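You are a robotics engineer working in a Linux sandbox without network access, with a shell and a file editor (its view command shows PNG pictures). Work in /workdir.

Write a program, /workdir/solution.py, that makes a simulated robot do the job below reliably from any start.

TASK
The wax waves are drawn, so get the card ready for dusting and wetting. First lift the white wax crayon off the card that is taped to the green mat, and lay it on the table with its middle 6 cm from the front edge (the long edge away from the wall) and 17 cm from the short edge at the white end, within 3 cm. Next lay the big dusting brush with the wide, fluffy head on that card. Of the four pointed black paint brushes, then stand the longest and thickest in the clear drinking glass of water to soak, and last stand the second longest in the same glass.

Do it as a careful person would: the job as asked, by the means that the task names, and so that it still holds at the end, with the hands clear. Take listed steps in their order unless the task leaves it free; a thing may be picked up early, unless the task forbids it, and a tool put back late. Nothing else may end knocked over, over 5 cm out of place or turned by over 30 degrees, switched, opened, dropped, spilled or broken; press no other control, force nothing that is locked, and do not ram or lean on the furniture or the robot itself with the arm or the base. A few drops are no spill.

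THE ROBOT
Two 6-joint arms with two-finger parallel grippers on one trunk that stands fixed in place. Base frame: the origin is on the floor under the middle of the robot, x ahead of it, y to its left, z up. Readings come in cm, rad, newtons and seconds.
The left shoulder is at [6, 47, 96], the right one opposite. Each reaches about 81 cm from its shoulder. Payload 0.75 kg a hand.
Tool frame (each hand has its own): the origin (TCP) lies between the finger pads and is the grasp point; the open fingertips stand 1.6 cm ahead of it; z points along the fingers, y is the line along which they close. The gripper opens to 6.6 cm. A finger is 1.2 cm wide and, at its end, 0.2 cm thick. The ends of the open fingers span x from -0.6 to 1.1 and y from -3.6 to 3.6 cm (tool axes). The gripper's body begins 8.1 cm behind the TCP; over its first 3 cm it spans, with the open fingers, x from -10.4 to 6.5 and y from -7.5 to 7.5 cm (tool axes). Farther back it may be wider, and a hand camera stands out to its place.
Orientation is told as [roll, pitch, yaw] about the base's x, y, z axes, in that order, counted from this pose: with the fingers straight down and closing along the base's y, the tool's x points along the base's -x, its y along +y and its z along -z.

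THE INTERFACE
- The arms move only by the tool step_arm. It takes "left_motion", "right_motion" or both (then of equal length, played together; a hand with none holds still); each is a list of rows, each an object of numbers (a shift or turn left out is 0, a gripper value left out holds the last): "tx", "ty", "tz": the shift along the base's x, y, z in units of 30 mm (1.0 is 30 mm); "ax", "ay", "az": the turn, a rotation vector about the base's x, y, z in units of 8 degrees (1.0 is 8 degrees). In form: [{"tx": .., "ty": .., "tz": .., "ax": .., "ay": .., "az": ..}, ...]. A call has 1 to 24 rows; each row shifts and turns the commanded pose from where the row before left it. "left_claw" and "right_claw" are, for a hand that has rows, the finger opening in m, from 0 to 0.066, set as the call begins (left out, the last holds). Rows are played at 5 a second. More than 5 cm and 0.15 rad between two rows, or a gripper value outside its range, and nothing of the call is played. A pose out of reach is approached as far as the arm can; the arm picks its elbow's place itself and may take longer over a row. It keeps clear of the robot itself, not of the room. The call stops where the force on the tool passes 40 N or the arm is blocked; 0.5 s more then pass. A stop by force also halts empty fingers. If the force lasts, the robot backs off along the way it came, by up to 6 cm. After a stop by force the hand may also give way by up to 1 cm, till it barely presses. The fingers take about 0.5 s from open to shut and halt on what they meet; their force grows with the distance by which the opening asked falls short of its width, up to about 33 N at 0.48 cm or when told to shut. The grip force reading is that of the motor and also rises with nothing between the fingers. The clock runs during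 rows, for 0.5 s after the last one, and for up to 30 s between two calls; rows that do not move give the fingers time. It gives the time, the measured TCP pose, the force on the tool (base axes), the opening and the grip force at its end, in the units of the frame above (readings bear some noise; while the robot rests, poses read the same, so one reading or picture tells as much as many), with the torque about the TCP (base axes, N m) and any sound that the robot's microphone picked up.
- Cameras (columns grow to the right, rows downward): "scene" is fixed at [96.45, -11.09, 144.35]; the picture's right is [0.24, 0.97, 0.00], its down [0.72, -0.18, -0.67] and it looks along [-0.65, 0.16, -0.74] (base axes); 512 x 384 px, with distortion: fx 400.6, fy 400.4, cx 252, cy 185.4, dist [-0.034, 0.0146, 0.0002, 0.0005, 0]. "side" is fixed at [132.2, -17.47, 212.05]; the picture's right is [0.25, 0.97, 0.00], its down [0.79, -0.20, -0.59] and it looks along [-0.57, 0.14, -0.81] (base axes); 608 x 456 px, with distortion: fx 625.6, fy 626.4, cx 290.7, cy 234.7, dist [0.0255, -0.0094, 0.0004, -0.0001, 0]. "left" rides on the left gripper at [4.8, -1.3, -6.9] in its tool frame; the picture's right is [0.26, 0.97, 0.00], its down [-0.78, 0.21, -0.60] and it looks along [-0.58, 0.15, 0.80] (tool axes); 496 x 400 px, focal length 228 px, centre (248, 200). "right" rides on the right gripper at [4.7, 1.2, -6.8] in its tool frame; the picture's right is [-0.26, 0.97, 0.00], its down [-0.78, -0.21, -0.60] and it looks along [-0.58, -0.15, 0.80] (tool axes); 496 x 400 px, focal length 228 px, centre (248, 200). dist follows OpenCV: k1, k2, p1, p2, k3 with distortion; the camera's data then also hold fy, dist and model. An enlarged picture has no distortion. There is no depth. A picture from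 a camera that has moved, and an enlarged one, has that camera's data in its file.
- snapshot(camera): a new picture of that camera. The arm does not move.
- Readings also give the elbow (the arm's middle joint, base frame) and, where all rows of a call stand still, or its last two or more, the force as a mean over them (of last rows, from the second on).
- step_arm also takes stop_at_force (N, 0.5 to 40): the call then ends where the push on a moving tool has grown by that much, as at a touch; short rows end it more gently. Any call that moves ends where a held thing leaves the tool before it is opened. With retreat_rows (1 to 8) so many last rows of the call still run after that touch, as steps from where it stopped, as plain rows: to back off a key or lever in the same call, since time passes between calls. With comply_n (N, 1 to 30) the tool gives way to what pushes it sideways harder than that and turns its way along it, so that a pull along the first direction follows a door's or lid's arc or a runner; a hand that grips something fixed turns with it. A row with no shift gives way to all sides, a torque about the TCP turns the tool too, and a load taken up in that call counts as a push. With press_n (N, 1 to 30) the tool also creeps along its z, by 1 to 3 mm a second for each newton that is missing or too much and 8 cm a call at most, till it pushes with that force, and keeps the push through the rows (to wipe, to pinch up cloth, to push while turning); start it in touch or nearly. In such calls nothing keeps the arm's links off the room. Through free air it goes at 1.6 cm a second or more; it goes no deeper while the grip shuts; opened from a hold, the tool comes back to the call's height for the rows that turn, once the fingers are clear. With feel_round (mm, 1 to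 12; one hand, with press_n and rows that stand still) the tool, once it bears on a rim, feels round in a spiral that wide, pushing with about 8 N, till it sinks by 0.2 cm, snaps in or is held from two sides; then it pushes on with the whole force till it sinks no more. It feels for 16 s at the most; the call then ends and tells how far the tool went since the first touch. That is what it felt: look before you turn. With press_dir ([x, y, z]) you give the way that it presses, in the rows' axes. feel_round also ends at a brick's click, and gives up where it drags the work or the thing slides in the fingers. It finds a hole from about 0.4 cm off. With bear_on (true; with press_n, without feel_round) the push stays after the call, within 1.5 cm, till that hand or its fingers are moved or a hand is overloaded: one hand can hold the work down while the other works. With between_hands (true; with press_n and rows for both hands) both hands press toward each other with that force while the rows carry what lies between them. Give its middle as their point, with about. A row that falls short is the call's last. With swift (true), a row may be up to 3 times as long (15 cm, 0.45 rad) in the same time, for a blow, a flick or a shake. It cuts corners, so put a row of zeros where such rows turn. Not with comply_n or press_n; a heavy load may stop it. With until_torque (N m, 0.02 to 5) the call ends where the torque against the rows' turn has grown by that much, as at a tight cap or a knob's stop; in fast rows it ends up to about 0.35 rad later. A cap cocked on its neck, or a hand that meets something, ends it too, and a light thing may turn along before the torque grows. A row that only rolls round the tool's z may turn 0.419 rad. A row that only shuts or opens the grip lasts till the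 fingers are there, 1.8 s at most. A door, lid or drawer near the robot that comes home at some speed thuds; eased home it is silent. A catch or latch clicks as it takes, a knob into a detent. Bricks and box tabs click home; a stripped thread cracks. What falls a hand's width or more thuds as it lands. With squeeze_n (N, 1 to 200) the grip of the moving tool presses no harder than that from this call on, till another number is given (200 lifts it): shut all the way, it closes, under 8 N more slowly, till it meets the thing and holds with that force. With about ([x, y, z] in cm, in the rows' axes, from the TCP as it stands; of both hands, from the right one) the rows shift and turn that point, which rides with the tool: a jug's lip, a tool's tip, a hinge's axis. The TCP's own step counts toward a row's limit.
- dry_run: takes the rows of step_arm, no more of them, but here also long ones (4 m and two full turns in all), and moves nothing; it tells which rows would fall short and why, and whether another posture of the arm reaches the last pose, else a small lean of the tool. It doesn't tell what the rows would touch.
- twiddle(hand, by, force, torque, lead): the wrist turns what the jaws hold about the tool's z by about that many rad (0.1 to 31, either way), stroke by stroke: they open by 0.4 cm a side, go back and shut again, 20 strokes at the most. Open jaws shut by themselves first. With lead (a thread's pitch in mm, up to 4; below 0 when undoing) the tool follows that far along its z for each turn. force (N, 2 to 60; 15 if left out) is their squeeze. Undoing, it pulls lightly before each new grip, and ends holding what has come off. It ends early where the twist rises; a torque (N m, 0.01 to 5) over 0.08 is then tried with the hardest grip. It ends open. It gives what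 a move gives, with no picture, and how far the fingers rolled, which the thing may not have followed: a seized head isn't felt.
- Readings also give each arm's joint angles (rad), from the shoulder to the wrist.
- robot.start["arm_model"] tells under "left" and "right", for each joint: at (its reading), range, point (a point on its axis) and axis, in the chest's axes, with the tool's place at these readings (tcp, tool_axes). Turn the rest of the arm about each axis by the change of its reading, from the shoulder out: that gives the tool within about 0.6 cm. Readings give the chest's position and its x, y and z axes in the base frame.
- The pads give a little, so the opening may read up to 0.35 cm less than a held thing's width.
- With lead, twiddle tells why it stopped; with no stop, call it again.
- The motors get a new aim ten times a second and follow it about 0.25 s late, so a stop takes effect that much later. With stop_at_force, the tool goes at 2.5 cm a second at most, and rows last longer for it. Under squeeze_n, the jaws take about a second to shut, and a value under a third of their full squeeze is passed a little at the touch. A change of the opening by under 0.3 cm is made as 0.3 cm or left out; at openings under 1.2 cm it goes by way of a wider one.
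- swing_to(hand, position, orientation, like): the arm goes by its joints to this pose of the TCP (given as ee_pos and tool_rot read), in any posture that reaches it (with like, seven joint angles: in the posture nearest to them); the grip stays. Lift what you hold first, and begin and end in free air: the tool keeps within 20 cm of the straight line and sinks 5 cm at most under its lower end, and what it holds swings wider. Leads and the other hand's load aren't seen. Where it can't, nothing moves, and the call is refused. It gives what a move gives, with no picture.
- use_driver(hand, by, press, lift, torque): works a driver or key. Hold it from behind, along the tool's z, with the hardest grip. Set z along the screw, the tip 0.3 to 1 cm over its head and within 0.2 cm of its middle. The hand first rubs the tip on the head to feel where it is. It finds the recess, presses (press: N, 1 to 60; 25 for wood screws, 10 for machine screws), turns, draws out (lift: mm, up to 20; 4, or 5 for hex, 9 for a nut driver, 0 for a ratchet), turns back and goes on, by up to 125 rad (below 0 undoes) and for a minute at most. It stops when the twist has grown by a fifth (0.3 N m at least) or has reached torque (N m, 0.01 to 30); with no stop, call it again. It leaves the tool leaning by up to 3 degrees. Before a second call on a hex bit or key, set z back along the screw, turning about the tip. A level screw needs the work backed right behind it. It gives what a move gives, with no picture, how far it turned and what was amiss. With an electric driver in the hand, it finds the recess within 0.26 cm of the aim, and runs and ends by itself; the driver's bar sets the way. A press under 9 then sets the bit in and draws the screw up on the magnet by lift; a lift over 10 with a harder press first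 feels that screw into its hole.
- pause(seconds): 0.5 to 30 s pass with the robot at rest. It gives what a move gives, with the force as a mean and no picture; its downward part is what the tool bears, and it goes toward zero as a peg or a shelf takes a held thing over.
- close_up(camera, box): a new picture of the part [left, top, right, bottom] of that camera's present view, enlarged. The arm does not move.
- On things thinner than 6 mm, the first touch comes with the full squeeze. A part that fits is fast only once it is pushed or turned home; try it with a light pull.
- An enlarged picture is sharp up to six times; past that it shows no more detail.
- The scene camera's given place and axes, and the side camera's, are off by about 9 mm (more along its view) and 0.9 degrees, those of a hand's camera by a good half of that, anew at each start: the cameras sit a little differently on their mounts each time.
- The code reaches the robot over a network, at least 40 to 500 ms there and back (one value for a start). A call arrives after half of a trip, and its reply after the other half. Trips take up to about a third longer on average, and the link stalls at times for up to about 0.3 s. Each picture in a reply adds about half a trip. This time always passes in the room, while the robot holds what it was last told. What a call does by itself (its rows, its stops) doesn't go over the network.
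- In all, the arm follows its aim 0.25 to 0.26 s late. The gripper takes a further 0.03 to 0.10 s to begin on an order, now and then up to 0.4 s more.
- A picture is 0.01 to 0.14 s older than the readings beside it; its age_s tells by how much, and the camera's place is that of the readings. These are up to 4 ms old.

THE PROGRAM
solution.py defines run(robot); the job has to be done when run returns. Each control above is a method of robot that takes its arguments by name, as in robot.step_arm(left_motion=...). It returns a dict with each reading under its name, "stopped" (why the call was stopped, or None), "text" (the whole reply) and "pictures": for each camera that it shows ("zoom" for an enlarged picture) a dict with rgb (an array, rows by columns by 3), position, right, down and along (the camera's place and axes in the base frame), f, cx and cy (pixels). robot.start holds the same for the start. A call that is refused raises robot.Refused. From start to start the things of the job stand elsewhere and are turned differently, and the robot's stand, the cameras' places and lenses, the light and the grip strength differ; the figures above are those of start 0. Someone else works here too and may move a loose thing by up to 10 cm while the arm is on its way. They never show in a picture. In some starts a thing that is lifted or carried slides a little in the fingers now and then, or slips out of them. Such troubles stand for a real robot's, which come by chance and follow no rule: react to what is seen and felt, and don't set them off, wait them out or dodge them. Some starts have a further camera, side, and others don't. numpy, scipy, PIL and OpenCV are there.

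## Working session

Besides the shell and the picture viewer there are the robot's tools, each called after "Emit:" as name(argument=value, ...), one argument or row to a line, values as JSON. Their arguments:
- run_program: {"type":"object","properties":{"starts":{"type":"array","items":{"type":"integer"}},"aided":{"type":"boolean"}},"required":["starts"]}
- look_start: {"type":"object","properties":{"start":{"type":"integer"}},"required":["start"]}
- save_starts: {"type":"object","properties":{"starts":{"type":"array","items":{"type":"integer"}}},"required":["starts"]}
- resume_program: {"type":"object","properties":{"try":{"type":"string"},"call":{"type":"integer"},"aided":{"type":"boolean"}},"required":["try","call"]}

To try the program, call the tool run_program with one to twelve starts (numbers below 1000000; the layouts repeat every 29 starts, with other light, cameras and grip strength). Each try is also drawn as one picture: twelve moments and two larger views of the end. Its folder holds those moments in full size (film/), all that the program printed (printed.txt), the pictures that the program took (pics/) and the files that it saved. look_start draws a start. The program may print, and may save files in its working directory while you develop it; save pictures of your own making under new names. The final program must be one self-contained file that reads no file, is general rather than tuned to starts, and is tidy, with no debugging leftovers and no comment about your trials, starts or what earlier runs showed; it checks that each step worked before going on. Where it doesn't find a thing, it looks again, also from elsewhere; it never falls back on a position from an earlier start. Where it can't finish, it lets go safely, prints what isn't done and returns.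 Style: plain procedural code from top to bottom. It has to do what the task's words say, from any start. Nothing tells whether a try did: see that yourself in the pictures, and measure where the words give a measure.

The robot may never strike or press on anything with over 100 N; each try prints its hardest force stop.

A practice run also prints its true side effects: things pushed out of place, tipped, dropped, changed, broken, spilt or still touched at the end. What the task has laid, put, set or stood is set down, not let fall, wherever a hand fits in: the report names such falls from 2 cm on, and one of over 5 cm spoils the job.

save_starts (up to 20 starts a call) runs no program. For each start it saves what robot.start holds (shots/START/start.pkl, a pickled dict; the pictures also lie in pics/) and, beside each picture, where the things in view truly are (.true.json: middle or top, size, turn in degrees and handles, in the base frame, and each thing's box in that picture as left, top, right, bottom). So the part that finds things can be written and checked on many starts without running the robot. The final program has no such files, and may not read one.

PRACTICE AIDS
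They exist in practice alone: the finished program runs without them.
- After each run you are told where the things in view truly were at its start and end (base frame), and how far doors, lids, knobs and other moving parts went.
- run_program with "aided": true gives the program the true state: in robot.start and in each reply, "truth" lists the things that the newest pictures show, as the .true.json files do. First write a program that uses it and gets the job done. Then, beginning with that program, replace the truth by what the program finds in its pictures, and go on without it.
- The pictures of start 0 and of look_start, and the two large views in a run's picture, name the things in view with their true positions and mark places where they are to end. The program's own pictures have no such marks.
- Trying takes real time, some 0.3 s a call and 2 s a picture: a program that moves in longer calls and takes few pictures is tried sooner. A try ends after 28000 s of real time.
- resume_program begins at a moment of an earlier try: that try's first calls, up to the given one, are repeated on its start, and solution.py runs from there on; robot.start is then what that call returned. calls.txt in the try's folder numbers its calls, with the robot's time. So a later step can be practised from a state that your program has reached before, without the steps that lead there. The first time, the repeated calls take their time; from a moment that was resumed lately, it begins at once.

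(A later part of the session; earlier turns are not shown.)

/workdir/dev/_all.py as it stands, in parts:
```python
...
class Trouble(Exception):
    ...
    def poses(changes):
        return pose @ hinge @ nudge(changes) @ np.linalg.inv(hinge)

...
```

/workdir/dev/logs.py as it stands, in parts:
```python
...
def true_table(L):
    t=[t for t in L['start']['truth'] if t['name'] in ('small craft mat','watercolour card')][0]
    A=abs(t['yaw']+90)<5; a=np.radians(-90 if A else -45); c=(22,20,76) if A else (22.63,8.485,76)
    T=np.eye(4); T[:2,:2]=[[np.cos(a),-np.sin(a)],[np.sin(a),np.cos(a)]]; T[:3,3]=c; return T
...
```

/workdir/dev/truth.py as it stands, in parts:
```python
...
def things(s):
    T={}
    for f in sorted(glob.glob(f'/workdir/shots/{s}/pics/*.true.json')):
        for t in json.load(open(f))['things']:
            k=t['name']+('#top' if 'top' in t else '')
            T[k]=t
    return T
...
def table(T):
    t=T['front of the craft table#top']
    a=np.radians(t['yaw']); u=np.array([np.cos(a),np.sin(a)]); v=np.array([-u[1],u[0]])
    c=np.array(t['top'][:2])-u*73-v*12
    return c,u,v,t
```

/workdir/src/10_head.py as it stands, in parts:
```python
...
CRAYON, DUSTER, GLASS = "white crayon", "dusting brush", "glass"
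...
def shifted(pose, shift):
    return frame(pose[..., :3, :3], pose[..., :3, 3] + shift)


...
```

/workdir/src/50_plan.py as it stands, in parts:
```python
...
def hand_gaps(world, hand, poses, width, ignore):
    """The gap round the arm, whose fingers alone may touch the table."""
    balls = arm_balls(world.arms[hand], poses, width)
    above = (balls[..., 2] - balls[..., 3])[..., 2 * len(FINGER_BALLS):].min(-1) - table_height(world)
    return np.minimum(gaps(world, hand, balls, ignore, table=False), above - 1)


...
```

```bash
cd /workdir && cat src/50_plan.py src/70_job.py
```

```text
# ---------------------------------------------------------------- keeping clear

def other_hand(hand):
    return HANDS[1 - HANDS.index(hand)]


def arm_balls(arm, pose, width):
    return np.concatenate(arm_parts(arm, pose, width)[:-1], -2)


def present_balls(world, hand):
    return np.concatenate(arm_parts(world.arms[hand], tool_pose(world, hand), opening(world, hand)))


def corner_gap(first, second):
    """Signed distance from the region in which both measures are negative."""
    return np.hypot(np.maximum(first, 0), np.maximum(second, 0)) + np.minimum(np.maximum(first, second), 0)


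def fixed_gaps(world, hand, balls):
    """Each ball's gap to the robot's stand, the furniture at the sides and the other arm, less a reserve."""
    x, y, z, radius = np.moveaxis(balls, -1, 0)
    other = present_balls(world, other_hand(hand))[::-3]
    arm = (cdist(balls[..., :3].reshape(-1, 3), other[:, :3]) - other[:, 3]).min(1).reshape(x.shape)
    return np.minimum.reduce([corner_gap(x - STAND_FRONT, z - STAND_TOP) - 1, arm - 4,
                              corner_gap(FREE_SIDEWAYS - np.abs(y), z - FURNITURE_TOP)]) - radius


def gaps(world, hand, balls, ignore=(), table=True):
    """The least gap between a set of balls and everything round them."""
    least = fixed_gaps(world, hand, balls)
    if table:
        least = np.minimum(least, balls[..., 2] - balls[..., 3] - table_height(world))
    for name, pose in world.things.items():
        if name not in ignore:
            least = np.minimum(least, thing_gaps(name, pose, balls))
    return least.min(-1)


def shortfall(value, wanted):
    """A cost that rises from 0 at the wanted value to 1 at nothing."""
    return np.maximum(1 - value / wanted, 0) ** 2


def blocked_share(eyes, points, balls):
    """The share of the points that the balls hide from the eye."""
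    rays = points - eyes[..., None, :]
    offsets = balls[..., :3] - eyes[..., None, :]
    along = offsets @ np.swapaxes(unit(rays), -1, -2)
    near = dot(offsets, offsets)[..., None] - along ** 2 < (balls[..., 3:] + 0.7) ** 2
    return (near & (along > 0) & (along < np.linalg.norm(rays, axis=-1)[..., None, :])).any(-2).mean(-1)


def scene_eye(world):
    return np.array(world.robot.start["pictures"]["scene"]["position"])


def travel(world, hand, goal):
    """Take the hand, with what it holds, through free air to this pose along the clearest of several arcs."""
    arm = world.arms[hand]
    start, end = arm_angles(arm, tool_pose(world, hand)), arm_angles(arm, goal)
    time = np.linspace(0, 1, 41)[:, None]
    smooth, arch = time ** 2 * (3 - 2 * time), np.sin(np.pi * time) ** 0.6
    lifts, timings = grid([0, 0.06, 0.12, 0.2, 0.3, 0.45, 0.6], [0, -1, 1]).T[..., None, None]
    shares = smooth + timings * smooth * (1 - smooth) * [-1, -1, -1, 1, 1, 1]
    paths = start + shares * (end - start) - lifts * arch * np.eye(6)[1]
    poses = arm_chain(arm, paths)[2]
    balls = arm_balls(arm, poses, opening(world, hand))
    costs = 4 * lifts.ravel() + 0.1 * np.abs(timings.ravel())
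    if world.load and world.load.hand == hand:
        rods = poses @ world.load.hold
        balls = np.concatenate([balls, rod_balls(world.load.name, rods)], -2)
        costs = costs + 5 * (table_inset(world, rods[..., :3, 3]) < 4).mean(-1)
    clear = gaps(world, hand, balls)
    best = np.argmin(costs + 3 * shortfall(clear, 4).sum(-1))
    if clear[best].min() < min(0, clear[best, 0] - 0.3):
        raise Trouble("there is no free way for the %s hand" % hand)
    if not follow(world, hand, paths[best], 2.5 if world.load else 4.0):
        raise Trouble("the %s hand met something on its way" % hand)


# ---------------------------------------------------------------- places to look from

def viewpoints(arm, eyes, target):
    """Tool poses, in all rolls, that show the target above the finger tips from each of these places."""
    eyes, rolls = np.repeat(eyes, 16, 0), np.tile(np.arange(16) * np.pi / 8, len(eyes))
    ways = unit(target - eyes)
    across = unit(np.cross([1.0, 0.1, 0.0], ways))
    axes = np.stack([np.cross(across, ways), across, ways], -1) @ turn_about(2, rolls) @ turn_about(1, 0.22)
    return frame(axes, eyes - axes @ arm.mount[:3, 3])


def posture_costs(world, hand, poses):
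    arm = world.arms[hand]
    angles = arm_angles(arm, poses)
    room, clear = joint_room(arm, angles), gaps(world, hand, arm_balls(arm, poses, OPEN))
    costs = 3 * shortfall(room, 0.5) + 5 * shortfall(clear, 4) + 0.1 * np.abs(angles - read_angles(world, hand)).sum(-1)
    return np.where((room > 0.15) & (clear > 1), costs, np.inf)


def go_to_best(world, hand, poses, costs):
    if not np.isfinite(costs.min()):
        raise Trouble("the %s hand has no free place to look from" % hand)
    pose = poses[np.argmin(costs)]
    if np.abs(arm_angles(world.arms[hand], pose) - read_angles(world, hand)).max() > 0.12:
        travel(world, hand, pose)


def watch(world, hand, points):
    """Park the hand at its side, out of the fixed camera's way, with its own camera on these points."""
    arm = world.arms[hand]
    eyes = grid([22, 30, 38], np.sign(arm.shoulder[1]) * np.array([35, 41]), [110, 118])
    poses = viewpoints(arm, eyes, points.mean(0))
    hiding = blocked_share(scene_eye(world), points, arm_balls(arm, poses, OPEN))
    hidden = blocked_share(carry(poses, arm.mount[None, :3, 3])[:, 0], points, present_balls(world, other_hand(hand)))
    go_to_best(world, hand, poses, posture_costs(world, hand, poses) + 8 * hiding + 4 * hidden)


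def inspect(world, hand, target, earlier):
    """Bring the hand's camera over the table to look at the target, in a posture unlike the earlier ones."""
    arm = world.arms[hand]
    eyes = target + grid(np.arange(-24, 13, 6), np.arange(-18, 19, 6), [30])
    poses = viewpoints(arm, eyes, target)
    costs = posture_costs(world, hand, poses) + np.repeat(np.linalg.norm(eyes - target, axis=1), 16) / 8
    for angles in earlier:
        costs += 4 * shortfall(np.linalg.norm((arm_angles(arm, poses) - angles) * [2, 2, 1.5, 1.5, 1.5, 0.7], axis=1), 3)
    go_to_best(world, hand, poses, costs)
    earlier.append(read_angles(world, hand))


# ---------------------------------------------------------------- grips and deliveries

def backed_off(poses, distance):
    return shifted(poses, -distance * poses[..., :3, 2])


def grip_poses(world, name, grips):
    """For grips (place along the rod, pitch toward its tip, roll, half turn): tool poses with the finger tips
    on the ground, and the rod's poses in the tool's axes."""
    along, pitch, roll, half_turn = grips.T
    rods = world.things[name] @ frame(turn_about(0, roll), np.zeros(3))
    axes = rods[:, :3, :3] @ turn_about(1, np.pi - pitch) @ turn_about(2, half_turn)
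    places = rod_points(world.things[name], along)
    poses = frame(axes, places - axes @ FINGER_TIP)
    tips = FINGER_BALLS[:2]
    lowest = (carry(poses, tips[:, :3] * [1, 0, 1])[..., 2] - tips[:, 3]).min(1) - (radius_at(name, along) + 0.1) * np.abs(axes[:, 2, 1])
    bite = (lowest - ground_height(world, places)) / -axes[:, 2, 2]
    poses = backed_off(poses, -np.clip(bite, 0.1, 1.3))
    return poses, np.linalg.inv(poses) @ rods


def grip_width(name, along):
    return 2 * radius_at(name, along)


def reach_costs(arm, poses):
    room = joint_room(arm, arm_angles(arm, poses))
    return np.where(room > 0.06, 5 * shortfall(room, 0.6), np.inf)


def gap_costs(gap, wanted):
    return np.where(gap > -0.15, 4 * shortfall(gap, wanted), np.inf)


def hand_gaps(world, hand, poses, width, ignore):
    """The gap round the arm, whose fingers alone may touch the table."""
    balls = arm_balls(world.arms[hand], poses, width)
    above = (balls[..., 2] - balls[..., 3])[..., 2 * len(FINGER_BALLS):].min(-1) - table_height(world)
    return np.minimum(gaps(world, hand, balls, ignore, table=False), above - 1)


def grip_options(world, hand, name):
    """Grips that this hand can reach, with their costs."""
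    pitches, rolls = np.radians([0, 10, -10, 20, -20, 28, -28, 36, -36, 44, -44]), np.radians([0, 8, -8, 15, -15, 20, -20, 23, -23, 26, -26, 30, -30])
    grips = grid(GRIP_PLACES[name], pitches, rolls, [0, np.pi])
    poses = grip_poses(world, name, grips)[0]
    arm, place = world.arms[hand], grips[:, 0] - GRIP_PLACES[name][0]
    costs = 0.1 * place ** 2 + (grips[:, 1] / 0.55) ** 4 + (grips[:, 1] / 0.9) ** 2 + (grips[:, 2] / 0.25) ** 2
    costs += reach_costs(arm, poses) + 0.3 * reach_costs(arm, backed_off(poses, HOVER))
    keep = np.argsort(costs)[:min(400, np.isfinite(costs).sum())]
    grips, poses, costs = grips[keep], poses[keep], costs[keep]
    width = grip_width(name, GRIP_PLACES[name][0]) + GRIP_PLAY
    down = np.min([hand_gaps(world, hand, backed_off(poses, back), width, [name]) for back in (0, HOVER / 2)], 0)
    over = hand_gaps(world, hand, backed_off(poses, HOVER), OPEN, [name])
    lifted = gaps(world, hand, rod_balls(name, shifted(world.things[name], -HOVER / 2 * poses[:, :3, 2])), [name])
    costs += gap_costs(down, 1.5) + 0.5 * gap_costs(over, 2) + 0.5 * shortfall(lifted, 1)
    return [SimpleNamespace(hand=hand, grip=grip, cost=cost) for grip, cost in zip(grips, costs) if np.isfinite(cost)]


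def crayon_goal(world):
    return on_table(world, CRAYON_GOAL + (0,))[0]


def crayon_places(world):
    """Poses round the crayon's goal, as near to it as the things that lie there allow."""
    distance, bearing, yaw = grid([0, 0.8, 1.4, 1.8, 2.1, 2.3], np.arange(16) * np.pi / 8, np.arange(36) * np.pi / 18).T
    poses = lying(world, CRAYON, crayon_goal(world) + distance[:, None] * heading(bearing), yaw)
    balls = rod_balls(CRAYON, poses)
    gap = np.min([thing_gaps(name, pose, balls).min(-1) for name, pose in world.things.items() if name != CRAYON], 0)
    costs = 0.5 * distance ** 2 + 2 * gap_costs(gap, 2.5) + 4 * shortfall(table_inset(world, balls[..., :3]).min(-1), 2)
    keep = np.argsort(np.where((distance == 0) & (bearing > 0), np.inf, costs))[:300]
    return poses[keep], costs[keep]


def duster_places(world):
    """Poses along the card that bring both the belly and the head of the dusting brush onto it."""
    mat = world.calibration
    back, aside, yaw = grid([1, 2, 2.8], [0, -1.2, 1.2], np.arange(36) * np.pi / 18).T
    ways = heading(mat[3] + yaw)
    poses = lying(world, DUSTER, mat[:3] - back[:, None] * ways + aside[:, None] * np.cross(UP, ways), mat[3] + yaw)
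    return poses, 0.6 * (back - 2) ** 2 + 0.5 * aside ** 2 + 6 * np.cos(yaw) ** 2


def brush_places(world, name):
    """Poses of a paint brush that leans in the glass much as it will rest there."""
    styles = np.array([[0.52, 2.2, 0, 0], [0.45, 1.8, 1.4, 0.5], [0.45, 1.8, -1.4, 0.5], [0.35, 1.7, 0, 1],
                       [0.3, 1.2, 1.7, 2], [0.3, 1.2, -1.7, 2]])  # lean, outward, sideways, cost
    style, bearing = grid(np.arange(len(styles)), np.arange(24) * np.pi / 12).T
    lean, outward, sideways, costs = styles[style.astype(int)].T
    poses = shifted(standing(name, world.things[GLASS], bearing, lean, outward, sideways), 0.3 * UP)
    if name == THICK and MEDIUM in world.things:
        butts = world.things[GLASS][:3, 3] + 10 * heading(bearing)
        costs = costs + 4 * shortfall(np.linalg.norm(butts - rod_points(world.things[MEDIUM], GRIP_PLACES[MEDIUM][:1]), axis=1), 22)
    return poses, costs


def entry_shifts(name, rods):
    """From where a rod is to end to where its way down begins: for a paint brush, with its tip over the glass's middle."""
    if name not in (THICK, MEDIUM):
        return np.broadcast_to(5 * UP, rods[..., :3, 3].shape)
    return (GLASS_HEIGHT - GLASS_FLOOR + 2) * UP - 5.2 * rods[..., :3, 0] * [1, 1, 0]


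def plan_delivery(world, hand, name, hold, near=None):
    """The best pose for the rod at its goal, rolled as the hand would have it, and its cost."""
    arm, in_glass = world.arms[hand], name in (THICK, MEDIUM)
    rods, costs = brush_places(world, name) if in_glass else crayon_places(world) if name == CRAYON else duster_places(world)
    rolls = np.arange(24) * np.pi / 12 if in_glass else np.radians([0, 8, -8, 16, -16, 24, -24])
    rods = (rods[:, None] @ frame(turn_about(0, rolls), np.zeros(3))).reshape(-1, 4, 4)
    costs = (costs[:, None] + (0 if in_glass else (rolls / 0.3) ** 2) + 0 * rolls).ravel()
    poses, shifts = rods @ np.linalg.inv(hold), entry_shifts(name, rods)
    costs += reach_costs(arm, poses) + 0.5 * reach_costs(arm, shifted(poses, shifts)) + 2 * ramp(poses[:, 2, 2], -0.6, 0.1) ** 2
    if near is not None:
        costs += 0.3 * np.abs(arm_angles(arm, shifted(poses, shifts)) - near).sum(-1)
    ignore = [name] if in_glass else [name, CRAYON] * (name == CRAYON) + [name]
    for stage, count in enumerate((500, 60)):
        keep = np.argsort(costs)[:min(count, np.isfinite(costs).sum())]
        rods, poses, shifts, costs = rods[keep], poses[keep], shifts[keep], costs[keep]
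        if not len(keep):
            return None, np.inf
        if stage == 0:
            costs += gap_costs(hand_gaps(world, hand, poses, 2.2, ignore), 2)
            costs += 0.5 * shortfall(gaps(world, hand, rod_balls(name, rods), [name, GLASS], table=False), 0.8)
    way = [shifted(poses, shifts), shifted(poses, shifts / 2), backed_off(poses, HOVER / 2), backed_off(poses, HOVER)]
    costs += gap_costs(np.min([hand_gaps(world, hand, pose, 3, ignore) for pose in way], 0), 2)
    costs += 0.3 * reach_costs(arm, way[-1])
    lowered = np.concatenate([rod_balls(name, shifted(rods, share * shifts)) for share in (0, 0.25, 0.5, 0.75, 1)], 1)
    costs += 1.5 * shortfall(gaps(world, hand, lowered, [name, GLASS], table=False), 0.8)
    if in_glass:
        costs += 1.5 * blocked_share(scene_eye(world), rod_points(way[0] @ hold, np.linspace(0, 9, 5)), arm_balls(arm, way[0], 1))
    best = np.argmin(costs)
    return rods[best], costs[best]


def plan_grip(world, name):
    """The hand and the grip that serve best both for taking the rod and for delivering it."""
    options = sorted(grip_options(world, "left", name) + grip_options(world, "right", name), key=lambda option: option.cost)
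    best, least, deliveries = None, np.inf, {}
    for option in options:
        kind = (option.hand, *option.grip[[0, 1, 3]])
        if option.cost > least - 1 or kind in deliveries or len(deliveries) >= (24 if best else 80):
            continue
        deliveries[kind] = plan_delivery(world, option.hand, name, grip_poses(world, name, option.grip[None])[1][0])[1]
        if option.cost + deliveries[kind] < least:
            best, least = option, option.cost + deliveries[kind]
    if best is None:
        raise Trouble("no hand can take the %s to its place" % name)
    best.total, best.tried = least, len(deliveries)
    return best


def work_area(world):
    return on_table(world, *grid(np.linspace(0, 47, 6), np.linspace(0, 40, 5), [0]))


def survey(world):
    """Find the table and calibrate all three cameras on it."""
    world.calibration[2] = USUAL_TABLE_HEIGHT
    for hand in HANDS:
        watch(world, hand, grid(np.linspace(22, 70, 6), np.linspace(-28, 28, 6), [USUAL_TABLE_HEIGHT]))
    view = take_view(world, "scene")
    site = find_site(view)
    if site is None:
        raise Trouble("the table with the green mat was not found")
    world.calibration[SITE] = site
    print(calibrate_on_site(world, view))
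    for hand in HANDS:
        earlier, on_fingers, on_site = [], False, 0
        for place in [(24, 10, 0), (34, 14, 0), (20, 8, 0), (34, 14, 0), (24, 22, 0), (30, 16, 0)]:
            inspect(world, hand, on_table(world, place)[0], earlier)
            view = take_view(world, hand)
            if not on_fingers:
                on_fingers = calibrate_on_fingers(world, view)
            ok = calibrate_on_site(world, view)
            on_site += ok
            
            if on_fingers and on_site >= 4:
                break
        watch(world, hand, work_area(world))


def run(robot):
    world = SimpleNamespace(robot=robot, reading=robot.start, arms={hand: describe_arm(robot.start, hand) for hand in HANDS},
                            calibration=np.zeros(len(CALIBRATION_SPREAD)), covariance=np.diag(CALIBRATION_SPREAD ** 2),
                            things={}, load=None)
    survey(world)
    for camera in ("scene",) + HANDS:
        print(camera, calibrate_on_site(world, take_view(world, camera, work_area(world))))
    T = table_frame(world.calibration)
    print("corner", T[:3, 3].round(2), np.degrees(np.arctan2(T[1, 0], T[0, 0])).round(2), "mat", seen_from(T, world.calibration[None, :3]).round(2))
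```

```bash
cd /workdir && cat dev/build.sh dev/recorder.py dev/logs.py dev/fake.py dev/t13.py dev/load.py dev/truth.py dev/t6.py dev/montage.py dev/dataset.py
```

```text
#!/bin/bash
cd /workdir
if [ "$1" = final ]; then cat src/*.py > solution.py; else cat src/*.py dev/recorder.py $1 > solution.py; fi
python -c "import ast;ast.parse(open('solution.py').read())" && wc -l solution.py


# ================================================================ development recorder
import pickle, time, traceback
LOG = dict(views=[], moves=[], notes=[], truth={})
np.set_printoptions(suppress=True, linewidth=200, precision=2)
_run, _make_view = run, make_view


class Spy:
    def __init__(self, robot):
        self._robot, self.start, self.count, self.Refused = robot, robot.start, 0, robot.Refused
        self.note(robot.start)

    def note(self, reply):
        if reply.get("truth"):
            LOG["truth"] = {t["name"]: t for t in reply["truth"] if "centre" in t}

    def __getattr__(self, name):
        def call(**arguments):
            reply = getattr(self._robot, name)(**arguments)
            self.count += 1
            self.note(reply)
            if name not in ("close_up", "snapshot"):
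                LOG["moves"].append(dict(call=self.count, name=name, arguments=arguments, reply={k: v for k, v in reply.items() if k != "pictures"}))
                if reply.get("stopped"):
                    print("   call", self.count, "STOPPED", reply["stopped"])
            return reply
        return call


def make_view(world, camera, picture):
    view = _make_view(world, camera, picture)
    LOG["world"] = world
    LOG["views"].append(dict(call=world.robot.count, view=view, truth=LOG["truth"], reading={k: v for k, v in world.reading.items() if k != "pictures"},
                             calibration=world.calibration.copy(), covariance=world.covariance.copy(), things=dict(world.things),
                             load=world.load and SimpleNamespace(**vars(world.load))))
    return view


def run(robot):
    began = time.process_time()
    try:
        _run(Spy(robot))
    except Exception:
        print(traceback.format_exc())
    print("cpu", round(time.process_time() - began, 1), "pictures", len(LOG["views"]))
    world = LOG.pop("world", None)
    for entry in LOG["views"]:
        view = entry["view"]
        entry["view"] = {k: v for k, v in vars(view).items() if k in ("camera", "given", "focal", "centre", "angles", "pose")}
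        entry["view"]["png"] = cv2.imencode(".png", view.rgb.astype(np.uint8))[1]
    LOG["start"] = robot.start
    LOG["calibration"] = None if world is None else world.calibration
    pickle.dump(LOG, open("log.pkl", "wb"))
from load import *
import cv2, truth as TR
from montage import montage
np.set_printoptions(suppress=True,linewidth=200,precision=2)
NAMES={'white wax crayon':'white crayon','soft dusting brush':'dusting brush','thick paint brush':'longest paint brush','medium paint brush':'second longest paint brush','brush glass':'glass','thin paint brush':'third longest paint brush'}
def open_log(run): return pickle.load(open(f'/workdir/runs/{run}/log.pkl','rb'))
def world_at(S,L,i,final=False):
    e=L['views'][i]; w=bare_world(S,L['start']); w.reading=e['reading']; w.calibration=(L['calibration'] if final else e['calibration']).copy(); w.covariance=e['covariance'].copy() if 'covariance' in e else np.linalg.inv(e['certainty'])
    w.things=dict(e['things']); w.load=e['load']; w.robot=S.SimpleNamespace(start=L['start']); return w
def picture(e):
    v=e['view']; G=v['given']
    return dict(rgb=cv2.imdecode(v['png'],1),right=G[:3,0],down=G[:3,1],along=G[:3,2],position=G[:3,3],f=v['focal'],cx=v['centre'][0],cy=v['centre'][1])
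def view_at(S,L,i,w=None):
    e=L['views'][i]; w=w or world_at(S,L,i); return S.make_view(w,e['view']['camera'],picture(e))
def true_table(L):
    t=[t for t in L['start']['truth'] if t['name'] in ('small craft mat','watercolour card')][0]
    A=abs(t['yaw']+90)<5; a=np.radians(-90 if A else -45); c=(22,20,76) if A else (22.63,8.485,76)
    T=np.eye(4); T[:2,:2]=[[np.cos(a),-np.sin(a)],[np.sin(a),np.cos(a)]]; T[:3,3]=c; return T
def true_pose(S,t):
    yaw=np.radians(t['yaw']); return S.frame(S.turn_about(2,yaw),np.array(t['centre'],float))
def to_mine(S,L,w): return S.table_frame(w.calibration)@np.linalg.inv(true_table(L))
def bgr(v,hidden=True):
    im=v.rgb[...,::-1].astype(np.uint8).copy()
    if hidden:
        c=cv2.findContours(v.hidden.astype(np.uint8),cv2.RETR_LIST,cv2.CHAIN_APPROX_NONE)[0]; cv2.drawContours(im,c,-1,(255,0,255),1)
    return im
def dots(S,im,v,pts,col=(0,0,255),r=1):
    for p in S.project(v,np.asarray(pts).reshape(-1,3)):
        if np.all(np.abs(p)<5000): cv2.circle(im,(int(p[0]),int(p[1])),r,col,-1)
from load import *
import truth
from scipy.spatial.transform import Rotation as Rot
np.set_printoptions(suppress=True,linewidth=200,precision=2)
class Fake:
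    class Refused(Exception): pass
    def __init__(self,S,start):
        self.S=S; self.start=start; self.r={k:v for k,v in start.items() if k!='pictures'}; self.arms={h:S.describe_arm(start,h) for h in S.HANDS}; self.rows=0; self.calls=0
    def step_arm(self,**k):
        S=self.S; self.calls+=1
        for h in S.HANDS:
            rows=k.get(h+'_motion')
            if not rows: continue
            P=S.read_pose(self.r,h); self.rows+=len(rows); assert len(rows)<=24
            for row in rows:
                t=np.array([row.get(a,0) for a in ('tx','ty','tz')])*3; w=np.array([row.get(a,0) for a in ('ax','ay','az')])*np.radians(8)
                assert np.linalg.norm(t)<=5 and np.linalg.norm(w)<=.15,(t,w)
                P=S.frame(S.turn(w)@P[:3,:3],P[:3,3]+t)
            self.r=dict(self.r); arm=self.arms[h]
            self.r[h+'_ee_pos']=P[:3,3]; self.r[h+'_tool_rot']=Rot.from_matrix(P[:3,:3]@np.diag([-1.,1,-1])).as_euler('xyz')
            q=np.zeros(7); q[arm.joints]=S.arm_angles(arm,P)*arm.signs; self.r[h+'_joint angles']=q
            if h+'_claw' in k: self.r[h+'_gripper_width']=k[h+'_claw']*100
        return self.r
def fake_world(S,s):
    d=truth.start(s); w=bare_world(S,d); w.robot=Fake(S,d); w.things={}; w.load=None
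    T=truth.things(s); c,u,v,t=truth.table(T); a=np.arctan2(u[1],u[0])
    w.calibration[:7]=np.r_[c+39*u+17*v,76,a,-39,-17,0]
    return w,T
from fake import *
from logs import NAMES,true_pose
import time
S=load()
def setup(s):
    w,T=fake_world(S,s); w.soaked=set()
    for h in S.HANDS: S.watch(w,h,S.work_area(w))
    for n,t in T.items():
        if n in NAMES and n!='thin paint brush':
            m=NAMES[n]; P=true_pose(S,t)
            w.things[m]=S.shifted(P,[0,0,-4.6]) if m=='glass' else S.lying(w,m,P[None,:3,3],np.radians([t['yaw']]))[0]
    return w
if __name__=='__main__':
  for s in range(int(sys.argv[1]),int(sys.argv[2])):
    w=setup(s); out=f'{s:2d}'
    for n in (S.CRAYON,S.DUSTER,S.THICK,S.MEDIUM):
        t=time.time()
        try: o=S.plan_grip(w,n)
        except S.Trouble as e: out+=' | FAIL'; continue
        P,H=S.grip_poses(w,n,o.grip[None]); rod,c=S.plan_delivery(w,o.hand,n,H[0]); arm=w.arms[o.hand]
        D=rod@np.linalg.inv(H[0])
        out+=f" | {o.hand[0]} s{o.grip[0]:.1f} p{np.degrees(o.grip[1]):.0f} r{np.degrees(o.grip[2]):.0f} c{o.cost:.1f}+{c:.1f} j{S.joint_room(arm,S.arm_angles(arm,P[0])):.2f},{S.joint_room(arm,S.arm_angles(arm,D)):.2f} g{S.hand_gaps(w,o.hand,P[0],2.4,[n]):.1f},{S.hand_gaps(w,o.hand,D,2,[n]):.1f}"
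        if n==S.CRAYON: out+=f" d{np.linalg.norm((rod[:3,3]-S.crayon_goal(w))[:2]):.1f}"
        if n in (S.THICK,S.MEDIUM):
            out+=f" l{np.degrees(np.arccos(-rod[2,0])):.0f} t{np.degrees(np.arccos(-D[2,2])):.0f}"
            b=np.arctan2(-rod[1,0],-rod[0,0]); rod=S.standing(n,w.things['glass'],*np.array([[b],[.68],[2.9],[0]]))[0]
        out+=f" {time.time()-t:.0f}s"
        w.things[n]=rod
    print(out,flush=True)
import glob, sys, pickle, numpy as np
sys.path.insert(0,'/workdir/dev')
def source(): return ''.join(open(f).read() for f in sorted(glob.glob('/workdir/src/*.py')))
def load():
    import types
    open('/workdir/dev/_all.py','w').write(source())
    m=types.ModuleType('sol'); exec(compile(source(),'/workdir/dev/_all.py','exec'),m.__dict__); return m
def bare_world(S,start):
    w=S.SimpleNamespace(robot=None,reading=start,arms={h:S.describe_arm(start,h) for h in S.HANDS},calibration=np.zeros(45),covariance=np.diag(S.CALIBRATION_SPREAD**2))
    return w
def undistort(p):
    import cv2
    K=np.array([[p['f'],0,p['cx']-.5],[0,p['fy'],p['cy']-.5],[0,0,1]]); K2=K.copy(); K2[1,1]=p['f']
    q=dict(p); q['rgb']=cv2.undistort(p['rgb'],K,np.array(p['dist']),None,K2); return q
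import json,glob,numpy as np,pickle
def things(s):
    T={}
    for f in sorted(glob.glob(f'/workdir/shots/{s}/pics/*.true.json')):
        for t in json.load(open(f))['things']:
            k=t['name']+('#top' if 'top' in t else '')
            T[k]=t
    return T
def start(s): return pickle.load(open(f'/workdir/shots/{s}/start.pkl','rb'))
def table(T):
    t=T['front of the craft table#top']
    a=np.radians(t['yaw']); u=np.array([np.cos(a),np.sin(a)]); v=np.array([-u[1],u[0]])
    c=np.array(t['top'][:2])-u*73-v*12
    return c,u,v,t
from logs import *
S=load(); L=open_log(sys.argv[1]); ims=[]
for i,e in enumerate(L['views']):
    w=world_at(S,L,i,True); v=view_at(S,L,i,w); im=bgr(v); M=to_mine(S,L,w)
    for n,t in e['truth'].items():
        if n in NAMES:
            P=M@true_pose(S,t)
            pts=S.heading(np.linspace(0,6.28,24))*3.85+[0,0,4.6] if n=='brush glass' else np.outer(np.linspace(-.5,.5,7),[t['size'][0],0,0])
            dots(S,im,v,S.carry(P,pts))
    dots(S,im,v,S.site_marks(w.calibration,[np.array([0,0,50.]),np.array([9,9,50.])])[::3,0],(0,255,255))
    ims.append(im)
montage(ims,'dev/m1.png',4,0.9)
import sys, cv2, numpy as np
def montage(files, out, cols, scale=1.0, labels=None):
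    ims=[]
    for i,f in enumerate(files):
        im=cv2.imread(f) if isinstance(f,str) else f
        if scale!=1: im=cv2.resize(im,None,fx=scale,fy=scale,interpolation=cv2.INTER_AREA if scale<1 else cv2.INTER_CUBIC)
        im=im.copy()
        lab=labels[i] if labels else (f if isinstance(f,str) else str(i))
        cv2.putText(im,str(lab)[-40:],(3,14),cv2.FONT_HERSHEY_SIMPLEX,0.45,(0,255,255),1)
        ims.append(im)
    h=max(i.shape[0] for i in ims); w=max(i.shape[1] for i in ims)
    rows=(len(ims)+cols-1)//cols
    M=np.zeros((rows*h,cols*w,3),np.uint8)
    for k,im in enumerate(ims):
        r,c=divmod(k,cols); M[r*h:r*h+im.shape[0],c*w:c*w+im.shape[1]]=im
    cv2.imwrite(out,M)
if __name__=='__main__':
    montage(sys.argv[4:],sys.argv[1],int(sys.argv[2]),float(sys.argv[3]))
"""Calibrated views with truth: from the saved starts and from logged runs."""
from logs import *
import os
def start_sets(S,starts):
    for s in starts:
        d=TR.start(s); T=TR.things(s); d=dict(d); d['truth']=list(T.values()); L=dict(start=d)
        w=bare_world(S,d); w.things={}; w.load=None; w.robot=S.SimpleNamespace(start=d)
        f=f'/workdir/dev/cache/start{s}.pkl'
        pics=dict(scene=undistort(d['pictures']['scene']),left=d['pictures']['left'],right=d['pictures']['right'])
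        if os.path.exists(f): w.calibration,poses=pickle.load(open(f,'rb'))
        else:
            TT=true_table(L); w.calibration[:7]=np.r_[(TT@[39,17,0,1])[:3],np.arctan2(TT[1,0],TT[0,0]),-39,-17,0]
            w.covariance[:7,:7]=np.eye(7)*1e-6; poses={}
            for c,p in pics.items():
                v=S.make_view(w,c,p)
                if c!='scene': S.calibrate_on_fingers(w,v)
                if S.calibrate_on_site(w,v): poses[c]=v.pose
            os.makedirs('/workdir/dev/cache',exist_ok=True); pickle.dump((w.calibration,poses),open(f,'wb'))
        views=[]
        for c,P in poses.items():
            v=S.make_view(w,c,pics[c]); v.pose=P; S.mask_robot(w,v); views.append(v)
        M=to_mine(S,L,w)
        yield s,w,views,{NAMES[n]:M@true_pose(S,t) for n,t in T.items() if n in NAMES}
```

View /workdir/start0/pics/000_scene.png

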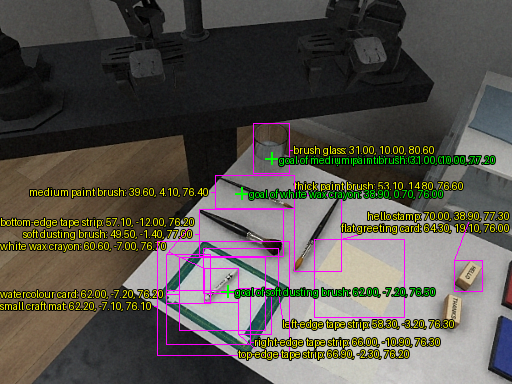

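```bash
cd /workdir && export OPENBLAS_NUM_THREADS=1 && python - <<'E'
import re
p='src/50_plan.py'; s=open(p).read()
s=s.replace("return shifted(poses, -distance * poses[..., :3, 2])","return shifted(poses, -np.asarray(distance)[..., None] * poses[..., :3, 2])")
s=s.replace("    ignore = [name] if in_glass else [name, CRAYON] * (name == CRAYON) + [name]\n","")
s=s.replace("hand_gaps(world, hand, poses, 2.2, ignore)","hand_gaps(world, hand, poses, 2.2, [name])").replace("hand_gaps(world, hand, pose, 3, ignore)","hand_gaps(world, hand, pose, 3, [name])")
open(p,'w').write(s)
E
(python dev/t13.py 0 15 > dev/o1.txt 2>&1 &) ; timeout 550 python dev/t13.py 15 29 > dev/o2.txt 2>&1; sleep 10; cat dev/o1.txt dev/o2.txt
```

```text
 0 | r s-1.0 p10 r-26 c7.1+2.0 j0.11,0.33 g4.4,2.3 d0.8 3s | r s-3.5 p20 r0 c1.8+3.4 j0.39,0.22 g3.6,4.8 1s | l s-2.5 p10 r0 c0.5+0.1 j0.43,0.72 g5.0,3.3 l30 t55 0s | r s-2.0 p20 r8 c1.3+0.9 j0.40,0.58 g1.2,1.4 l26 t59 0s
 1 | r s-1.0 p10 r-26 c7.1+9.0 j0.11,0.29 g4.4,0.9 d2.3 3s | r s-2.0 p28 r8 c2.3+3.0 j0.38,0.24 g3.6,3.8 1s | l s-1.0 p-10 r0 c2.2+1.5 j0.25,0.58 g2.1,1.2 l30 t71 1s | r s-3.5 p20 r8 c2.9+0.7 j0.39,0.50 g0.5,3.5 l26 t59 0s
 2 | r s-1.0 p10 r0 c0.2+6.5 j0.52,0.44 g6.6,0.7 d2.1 4s | r s-0.5 p10 r0 c0.1+0.2 j0.55,0.48 g1.6,6.6 0s | l s-5.5 p28 r8 c3.1+0.0 j0.37,0.71 g1.2,6.3 l30 t34 0s | l s-2.0 p0 r-8 c1.8+0.7 j0.57,0.59 g0.5,1.9 l26 t68 0s
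 3 | r s-1.0 p10 r-26 c7.1+2.0 j0.11,0.33 g4.4,2.4 d0.8 3s | r s-3.5 p20 r0 c1.8+3.4 j0.39,0.22 g3.6,4.8 2s | l s-2.5 p10 r0 c0.6+0.0 j0.43,0.72 g1.3,3.3 l30 t55 0s | l s-2.0 p10 r-8 c1.0+0.6 j0.39,0.66 g2.0,1.8 l26 t58 0s
 4 | r s0.0 p10 r0 c0.1+5.0 j0.54,0.43 g6.5,1.1 d2.3 5s | r s-0.5 p0 r0 c0.0+0.0 j0.58,0.62 g4.3,7.7 0s | l s-2.5 p20 r8 c1.3+0.0 j0.39,0.70 g2.6,3.3 l30 t45 0s | l s-2.0 p0 r8 c1.0+1.0 j0.40,0.67 g1.3,1.8 l26 t72 1s
 5 | r s0.0 p10 r0 c0.1+6.5 j0.54,0.54 g6.6,0.8 d2.3 4s | r s-0.5 p0 r0 c0.1+0.0 j0.52,0.62 g2.0,7.7 0s | l s-1.0 p0 r8 c5.7+0.4 j0.17,0.68 g0.5,2.0 l30 t61 1s | l s-2.0 p10 r-8 c2.2+0.6 j0.48,0.62 g0.5,2.2 l26 t58 1s
15 | r s-1.0 p10 r-26 c7.1+6.6 j0.11,0.30 g4.4,1.0 d2.3 4s | r s-3.5 p20 r0 c1.8+3.4 j0.39,0.22 g3.8,4.8 2s | l s-2.5 p10 r0 c0.5+0.0 j0.43,0.77 g3.0,3.3 l30 t55 0s | l s-2.0 p0 r8 c2.0+0.9 j0.27,0.60 g1.3,1.7 l26 t68 1s
16 | r s-1.0 p10 r-26 c7.1+3.9 j0.11,0.31 g4.4,1.5 d1.8 5s | r s-3.5 p28 r0 c2.9+2.3 j0.35,0.28 g2.7,3.9 2s | l s-2.5 p10 r0 c0.5+0.1 j0.43,0.68 g4.8,3.3 l30 t55 1s | r s-3.5 p20 r0 c1.3+0.8 j0.42,0.58 g1.0,2.4 l26 t59 1s
17 | r s0.0 p0 r0 c0.0+0.5 j0.65,0.45 g7.5,2.4 d0.0 0s | r s-0.5 p-10 r0 c0.0+0.0 j0.59,0.64 g2.1,7.7 0s | l s-2.5 p-10 r-15 c2.6+0.4 j0.28,0.61 g1.5,2.1 l30 t74 0s | l s-2.0 p10 r8 c0.5+0.6 j0.51,0.55 g1.5,1.8 l26 t58 0s
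18 | r s-1.0 p10 r-26 c7.1+7.9 j0.11,0.34 g4.4,0.8 d2.3 3s | r s-3.5 p20 r0 c1.8+3.4 j0.39,0.22 g2.3,4.8 1s | l s-2.5 p-10 r-8 c2.6+0.9 j0.22,0.48 g1.4,1.6 l30 t74 0s | l s-2.0 p10 r-15 c2.7+0.6 j0.36,0.69 g0.9,1.8 l26 t58 0s
19 | r s-1.0 p10 r-26 c7.1+6.3 j0.11,0.29 g4.4,1.3 d2.3 3s | r s-3.5 p20 r0 c1.6+3.4 j0.43,0.22 g4.8,4.8 1s | l s-2.5 p10 r-8 c1.4+0.0 j0.40,0.68 g1.0,3.4 l30 t51 0s | r s-3.5 p20 r8 c1.5+1.3 j0.43,0.42 g1.0,3.4 l26 t66 0s
Traceback (most recent call last):
  File "/workdir/dev/t13.py", line 15, in <module>
    w=setup(s); out=f'{s:2d}'
  File "/workdir/dev/t13.py", line 6, in setup
    w,T=fake_world(S,s); w.soaked=set()
        ~~~~~~~~~~^^^^^
  File "/workdir/dev/fake.py", line 26, in fake_world
    T=truth.things(s); c,u,v,t=truth.table(T); a=np.arctan2(u[1],u[0])
                               ~~~~~~~~~~~^^^
  File "/workdir/dev/truth.py", line 11, in table
    t=T['front of the craft table#top']
      ~^^^^^^^^^^^^^^^^^^^^^^^^^^^^^^^^
KeyError: 'front of the craft table#top'
```

```bash
cd /workdir && export OPENBLAS_NUM_THREADS=1 && python - <<'E'
p='dev/fake.py'; s=open(p).read()
s=s.replace("T=truth.things(s); c,u,v,t=truth.table(T); a=np.arctan2(u[1],u[0])","T=truth.things(s); TT=true_table(dict(start=dict(truth=list(T.values())))); c,u,v=TT[:2,3],TT[:2,0],TT[:2,1]; a=np.arctan2(u[1],u[0])")
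s=s.replace("import truth\n","import truth\nfrom logs import true_table\n")
open(p,'w').write(s)
E
(python dev/t13.py 6 15 > dev/o1.txt 2>&1 &) ; timeout 550 python dev/t13.py 20 29 > dev/o2.txt 2>&1; sleep 10; cat dev/o1.txt dev/o2.txt
```

```text
 6 | r s-1.0 p10 r0 c0.2+2.3 j0.52,0.41 g6.6,1.4 d1.4 3s | r s-0.5 p10 r0 c0.1+0.2 j0.55,0.49 g1.6,6.6 0s | l s-1.0 p10 r8 c2.7+0.3 j0.27,0.62 g1.1,2.0 l30 t51 0s | l s-2.0 p10 r0 c0.8+0.6 j0.41,0.56 g1.1,1.7 l26 t58 1s
 7 | r s-1.0 p10 r0 c0.2+1.4 j0.52,0.47 g6.6,1.7 d1.4 3s | r s-0.5 p10 r0 c0.1+0.2 j0.55,0.49 g1.6,6.6 1s | l s-1.0 p10 r0 c3.4+0.3 j0.17,0.74 g1.2,2.1 l30 t50 1s | l s-2.0 p0 r0 c0.3+0.7 j0.66,0.71 g1.1,2.1 l26 t65 1s
 8 | r s-1.0 p10 r0 c0.2+1.2 j0.52,0.46 g6.6,1.4 d0.8 3s | r s-0.5 p10 r0 c0.1+0.2 j0.55,0.49 g1.6,6.6 0s | l s-1.0 p20 r0 c2.2+0.4 j0.27,0.80 g1.8,2.1 l30 t40 1s | l s-3.5 p-10 r15 c1.4+1.0 j0.66,0.77 g1.4,1.8 l26 t75 2s
 9 | r s0.0 p0 r0 c0.0+5.1 j0.65,0.48 g7.5,1.1 d2.3 5s | r s-0.5 p10 r0 c0.1+0.2 j0.56,0.49 g2.4,6.6 1s | l s-2.5 p10 r8 c1.0+0.0 j0.38,0.61 g6.9,3.4 l30 t51 0s | l s-2.0 p10 r0 c0.5+1.0 j0.49,0.69 g1.0,1.5 l26 t68 1s
10 | r s-1.0 p10 r-26 c7.1+3.2 j0.11,0.39 g4.4,1.6 d1.8 6s | r s-3.5 p20 r0 c1.8+2.3 j0.39,0.28 g4.0,5.0 1s | l s-2.5 p10 r0 c0.5+0.0 j0.43,0.71 g1.5,3.3 l30 t51 0s | l s-2.0 p0 r-8 c0.9+1.1 j0.40,0.60 g1.3,1.4 l26 t65 1s
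11 | r s0.0 p0 r0 c0.0+5.2 j0.65,0.48 g7.5,1.0 d2.3 5s | r s-0.5 p0 r0 c0.1+0.0 j0.54,0.63 g2.5,6.9 1s | l s-2.5 p-10 r-8 c2.8+0.4 j0.20,0.63 g1.8,1.7 l30 t70 1s | l s-2.0 p10 r-8 c1.0+0.6 j0.54,0.58 g0.9,2.2 l26 t58 1s
12 | r s-1.0 p10 r-26 c7.1+4.4 j0.11,0.34 g4.4,1.3 d1.8 5s | r s-3.5 p20 r0 c1.8+2.3 j0.39,0.28 g4.8,5.0 2s | l s-2.5 p10 r0 c0.1+0.0 j0.57,0.71 g5.6,3.3 l30 t51 0s | r s-3.5 p20 r0 c1.0+1.1 j0.48,0.54 g1.1,3.5 l26 t59 0s
13 | r s-1.0 p10 r0 c0.2+2.3 j0.52,0.41 g6.6,1.4 d1.4 2s | r s-0.5 p10 r0 c0.1+0.2 j0.56,0.49 g3.7,6.6 0s | l s-1.0 p-10 r8 c3.6+1.0 j0.16,0.57 g1.4,1.7 l30 t70 1s | l s-2.0 p10 r0 c0.8+0.9 j0.41,0.45 g1.1,2.1 l26 t58 0s
14 | r s0.0 p10 r0 c0.1+2.4 j0.54,0.39 g6.6,1.5 d1.4 1s | r s-0.5 p-10 r0 c0.1+0.0 j0.55,0.64 g4.7,7.7 0s | l s-1.0 p-20 r0 c3.1+3.7 j0.19,0.50 g5.2,1.1 l26 t87 1s | r s-2.0 p10 r8 c0.7+1.1 j0.45,0.50 g1.3,2.0 l26 t63 0s
 r s0.0 p0 r0 c0.0+1.5 j0.65,0.48 g7.5,1.8 d1.4 3s | r s-0.5 p10 r0 c0.1+0.2 j0.56,0.48 g2.4,6.6 1s | l s-2.5 p10 r8 c1.0+0.0 j0.38,0.61 g6.9,3.4 l30 t51 1s | l s-2.0 p10 r0 c0.2+1.0 j0.49,0.69 g1.4,1.5 l26 t68 0s
10 | r s-1.0 p10 r-26 c7.2+1.8 j0.10,0.37 g4.3,1.9 d0.8 3s | r s-3.5 p20 r0 c1.8+3.4 j0.39,0.22 g3.0,4.8 2s | l s-2.5 p10 r0 c0.5+0.0 j0.43,0.71 g1.5,3.3 l30 t51 0s | l s-2.0 p0 r-8 c0.9+1.1 j0.40,0.60 g1.4,1.4 l26 t65 1s
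11 | r s0.0 p0 r0 c0.0+1.7 j0.65,0.48 g7.5,1.6 d1.4 5s | r s-0.5 p0 r0 c0.1+0.0 j0.54,0.62 g2.5,7.7 1s | l s-2.5 p-10 r-8 c2.8+0.4 j0.20,0.63 g1.8,1.7 l30 t70 1s | l s-2.0 p10 r0 c0.3+0.6 j0.48,0.58 g1.2,2.1 l26 t58 1s
12 | r s-1.0 p10 r-26 c7.1+5.4 j0.11,0.32 g4.4,1.4 d2.3 6s | r s-3.5 p20 r0 c1.8+3.4 j0.39,0.22 g2.2,4.8 2s | l s-2.5 p10 r0 c0.1+0.0 j0.57,0.71 g5.6,3.3 l30 t51 0s | r s-3.5 p20 r0 c0.8+1.1 j0.48,0.54 g1.3,3.5 l26 t59 1s
13 | r s1.0 p0 r0 c0.1+6.5 j0.63,0.52 g7.0,0.8 d2.3 6s | r s-0.5 p10 r0 c0.1+0.2 j0.56,0.48 g3.3,6.6 1s | l s-1.0 p-10 r8 c3.6+1.0 j0.16,0.57 g1.4,1.7 l30 t70 2s | l s-2.0 p10 r-8 c2.2+0.8 j0.48,0.46 g0.5,2.2 l26 t58 1s
14 | r s-1.0 p10 r0 c0.2+6.5 j0.52,0.41 g6.6,0.7 d2.3 6s | r s-0.5 p-10 r0 c0.1+0.0 j0.55,0.64 g4.7,7.7 1s | l s-1.0 p-20 r0 c3.1+3.7 j0.19,0.50 g5.2,1.1 l26 t87 3s | r s-2.0 p10 r8 c1.9+1.1 j0.45,0.50 g0.6,2.0 l26 t63 1s
20 | r s0.0 p10 r0 c0.1+1.4 j0.54,0.42 g6.6,1.6 d0.8 3s | r s-0.5 p0 r0 c0.1+0.0 j0.53,0.63 g2.1,6.9 1s | l s-2.5 p20 r0 c1.4+0.0 j0.33,0.61 g1.5,3.3 l30 t45 0s | l s-2.0 p20 r0 c0.8+0.5 j0.41,0.64 g1.6,2.4 l26 t44 1s
21 | r s-1.0 p10 r-26 c7.1+4.3 j0.11,0.38 g4.4,1.5 d2.1 4s | r s-3.5 p20 r0 c1.8+2.3 j0.39,0.29 g3.1,4.8 2s | l s-2.5 p10 r0 c0.5+0.0 j0.43,0.80 g2.3,3.3 l30 t51 0s | l s-2.0 p0 r-8 c1.1+1.0 j0.38,0.64 g1.2,1.8 l26 t72 0s
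22 | r s0.0 p0 r0 c0.0+0.8 j0.65,0.42 g7.5,2.0 d0.0 1s | r s-0.5 p10 r0 c0.1+0.2 j0.55,0.49 g1.6,6.6 1s | l s-2.5 p20 r8 c1.3+0.0 j0.38,0.61 g3.0,3.3 l30 t45 0s | l s-2.0 p0 r0 c0.7+1.2 j0.39,0.72 g2.1,1.6 l26 t68 1s
23 | r s-1.0 p10 r-26 c7.2+7.2 j0.10,0.31 g4.3,0.7 d2.3 5s | r s0.8 p-36 r0 c3.6+5.5 j0.33,0.11 g3.3,3.3 1s | l s-2.5 p0 r0 c0.0+0.4 j0.55,0.65 g7.3,3.1 l30 t61 0s | r s-3.5 p20 r8 c2.9+1.4 j0.42,0.43 g0.5,1.9 l26 t45 2s
24 | r s0.0 p10 r0 c0.1+3.1 j0.54,0.49 g6.6,1.4 d2.1 6s | r s-0.5 p0 r0 c0.0+0.0 j0.54,0.63 g1.5,6.9 1s | l s-2.5 p20 r8 c1.3+0.0 j0.39,0.68 g4.9,3.4 l30 t42 1s | l s-3.5 p0 r8 c1.1+0.9 j0.49,0.67 g1.0,3.2 l26 t72 1s
25 | r s0.0 p0 r0 c0.0+8.2 j0.65,0.48 g7.5,0.4 d2.3 6s | r s-0.5 p10 r0 c0.1+0.2 j0.55,0.49 g1.6,6.6 1s | l s-2.5 p20 r8 c1.3+0.0 j0.39,0.63 g4.3,3.3 l30 t45 1s | l s-2.0 p10 r-8 c3.1+1.1 j0.53,0.77 g0.2,1.5 l26 t55 1s
26 | r s-1.0 p10 r0 c0.2+2.3 j0.52,0.41 g6.6,1.4 d1.4 6s | r s-0.5 p10 r0 c0.1+0.2 j0.55,0.49 g1.6,6.6 0s | l s-2.5 p10 r8 c1.5+0.0 j0.32,0.69 g1.5,3.4 l30 t51 0s | l s-3.5 p10 r0 c0.9+0.5 j0.43,0.61 g1.1,2.2 l26 t54 0s
27 | r s0.0 p10 r0 c0.1+0.9 j0.54,0.41 g6.6,1.6 d0.0 0s | r s-0.5 p0 r0 c0.0+0.0 j0.59,0.64 g3.8,7.3 0s | r s-4.0 p20 r-8 c2.7+0.1 j0.24,0.51 g4.9,4.7 l30 t58 1s | l s-2.0 p10 r-8 c0.6+0.9 j0.47,0.63 g1.4,2.2 l26 t58 0s
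28 | r s-1.0 p10 r-26 c7.1+1.1 j0.11,0.38 g4.4,2.7 d0.0 1s | r s0.8 p-36 r-8 c4.5+5.2 j0.25,0.14 g1.9,2.1 0s | l s-2.5 p10 r-8 c0.4+0.0 j0.56,0.68 g1.5,3.4 l30 t51 0s | r s-3.5 p20 r0 c1.6+1.2 j0.32,0.45 g3.1,3.4 l26 t66 0s
```

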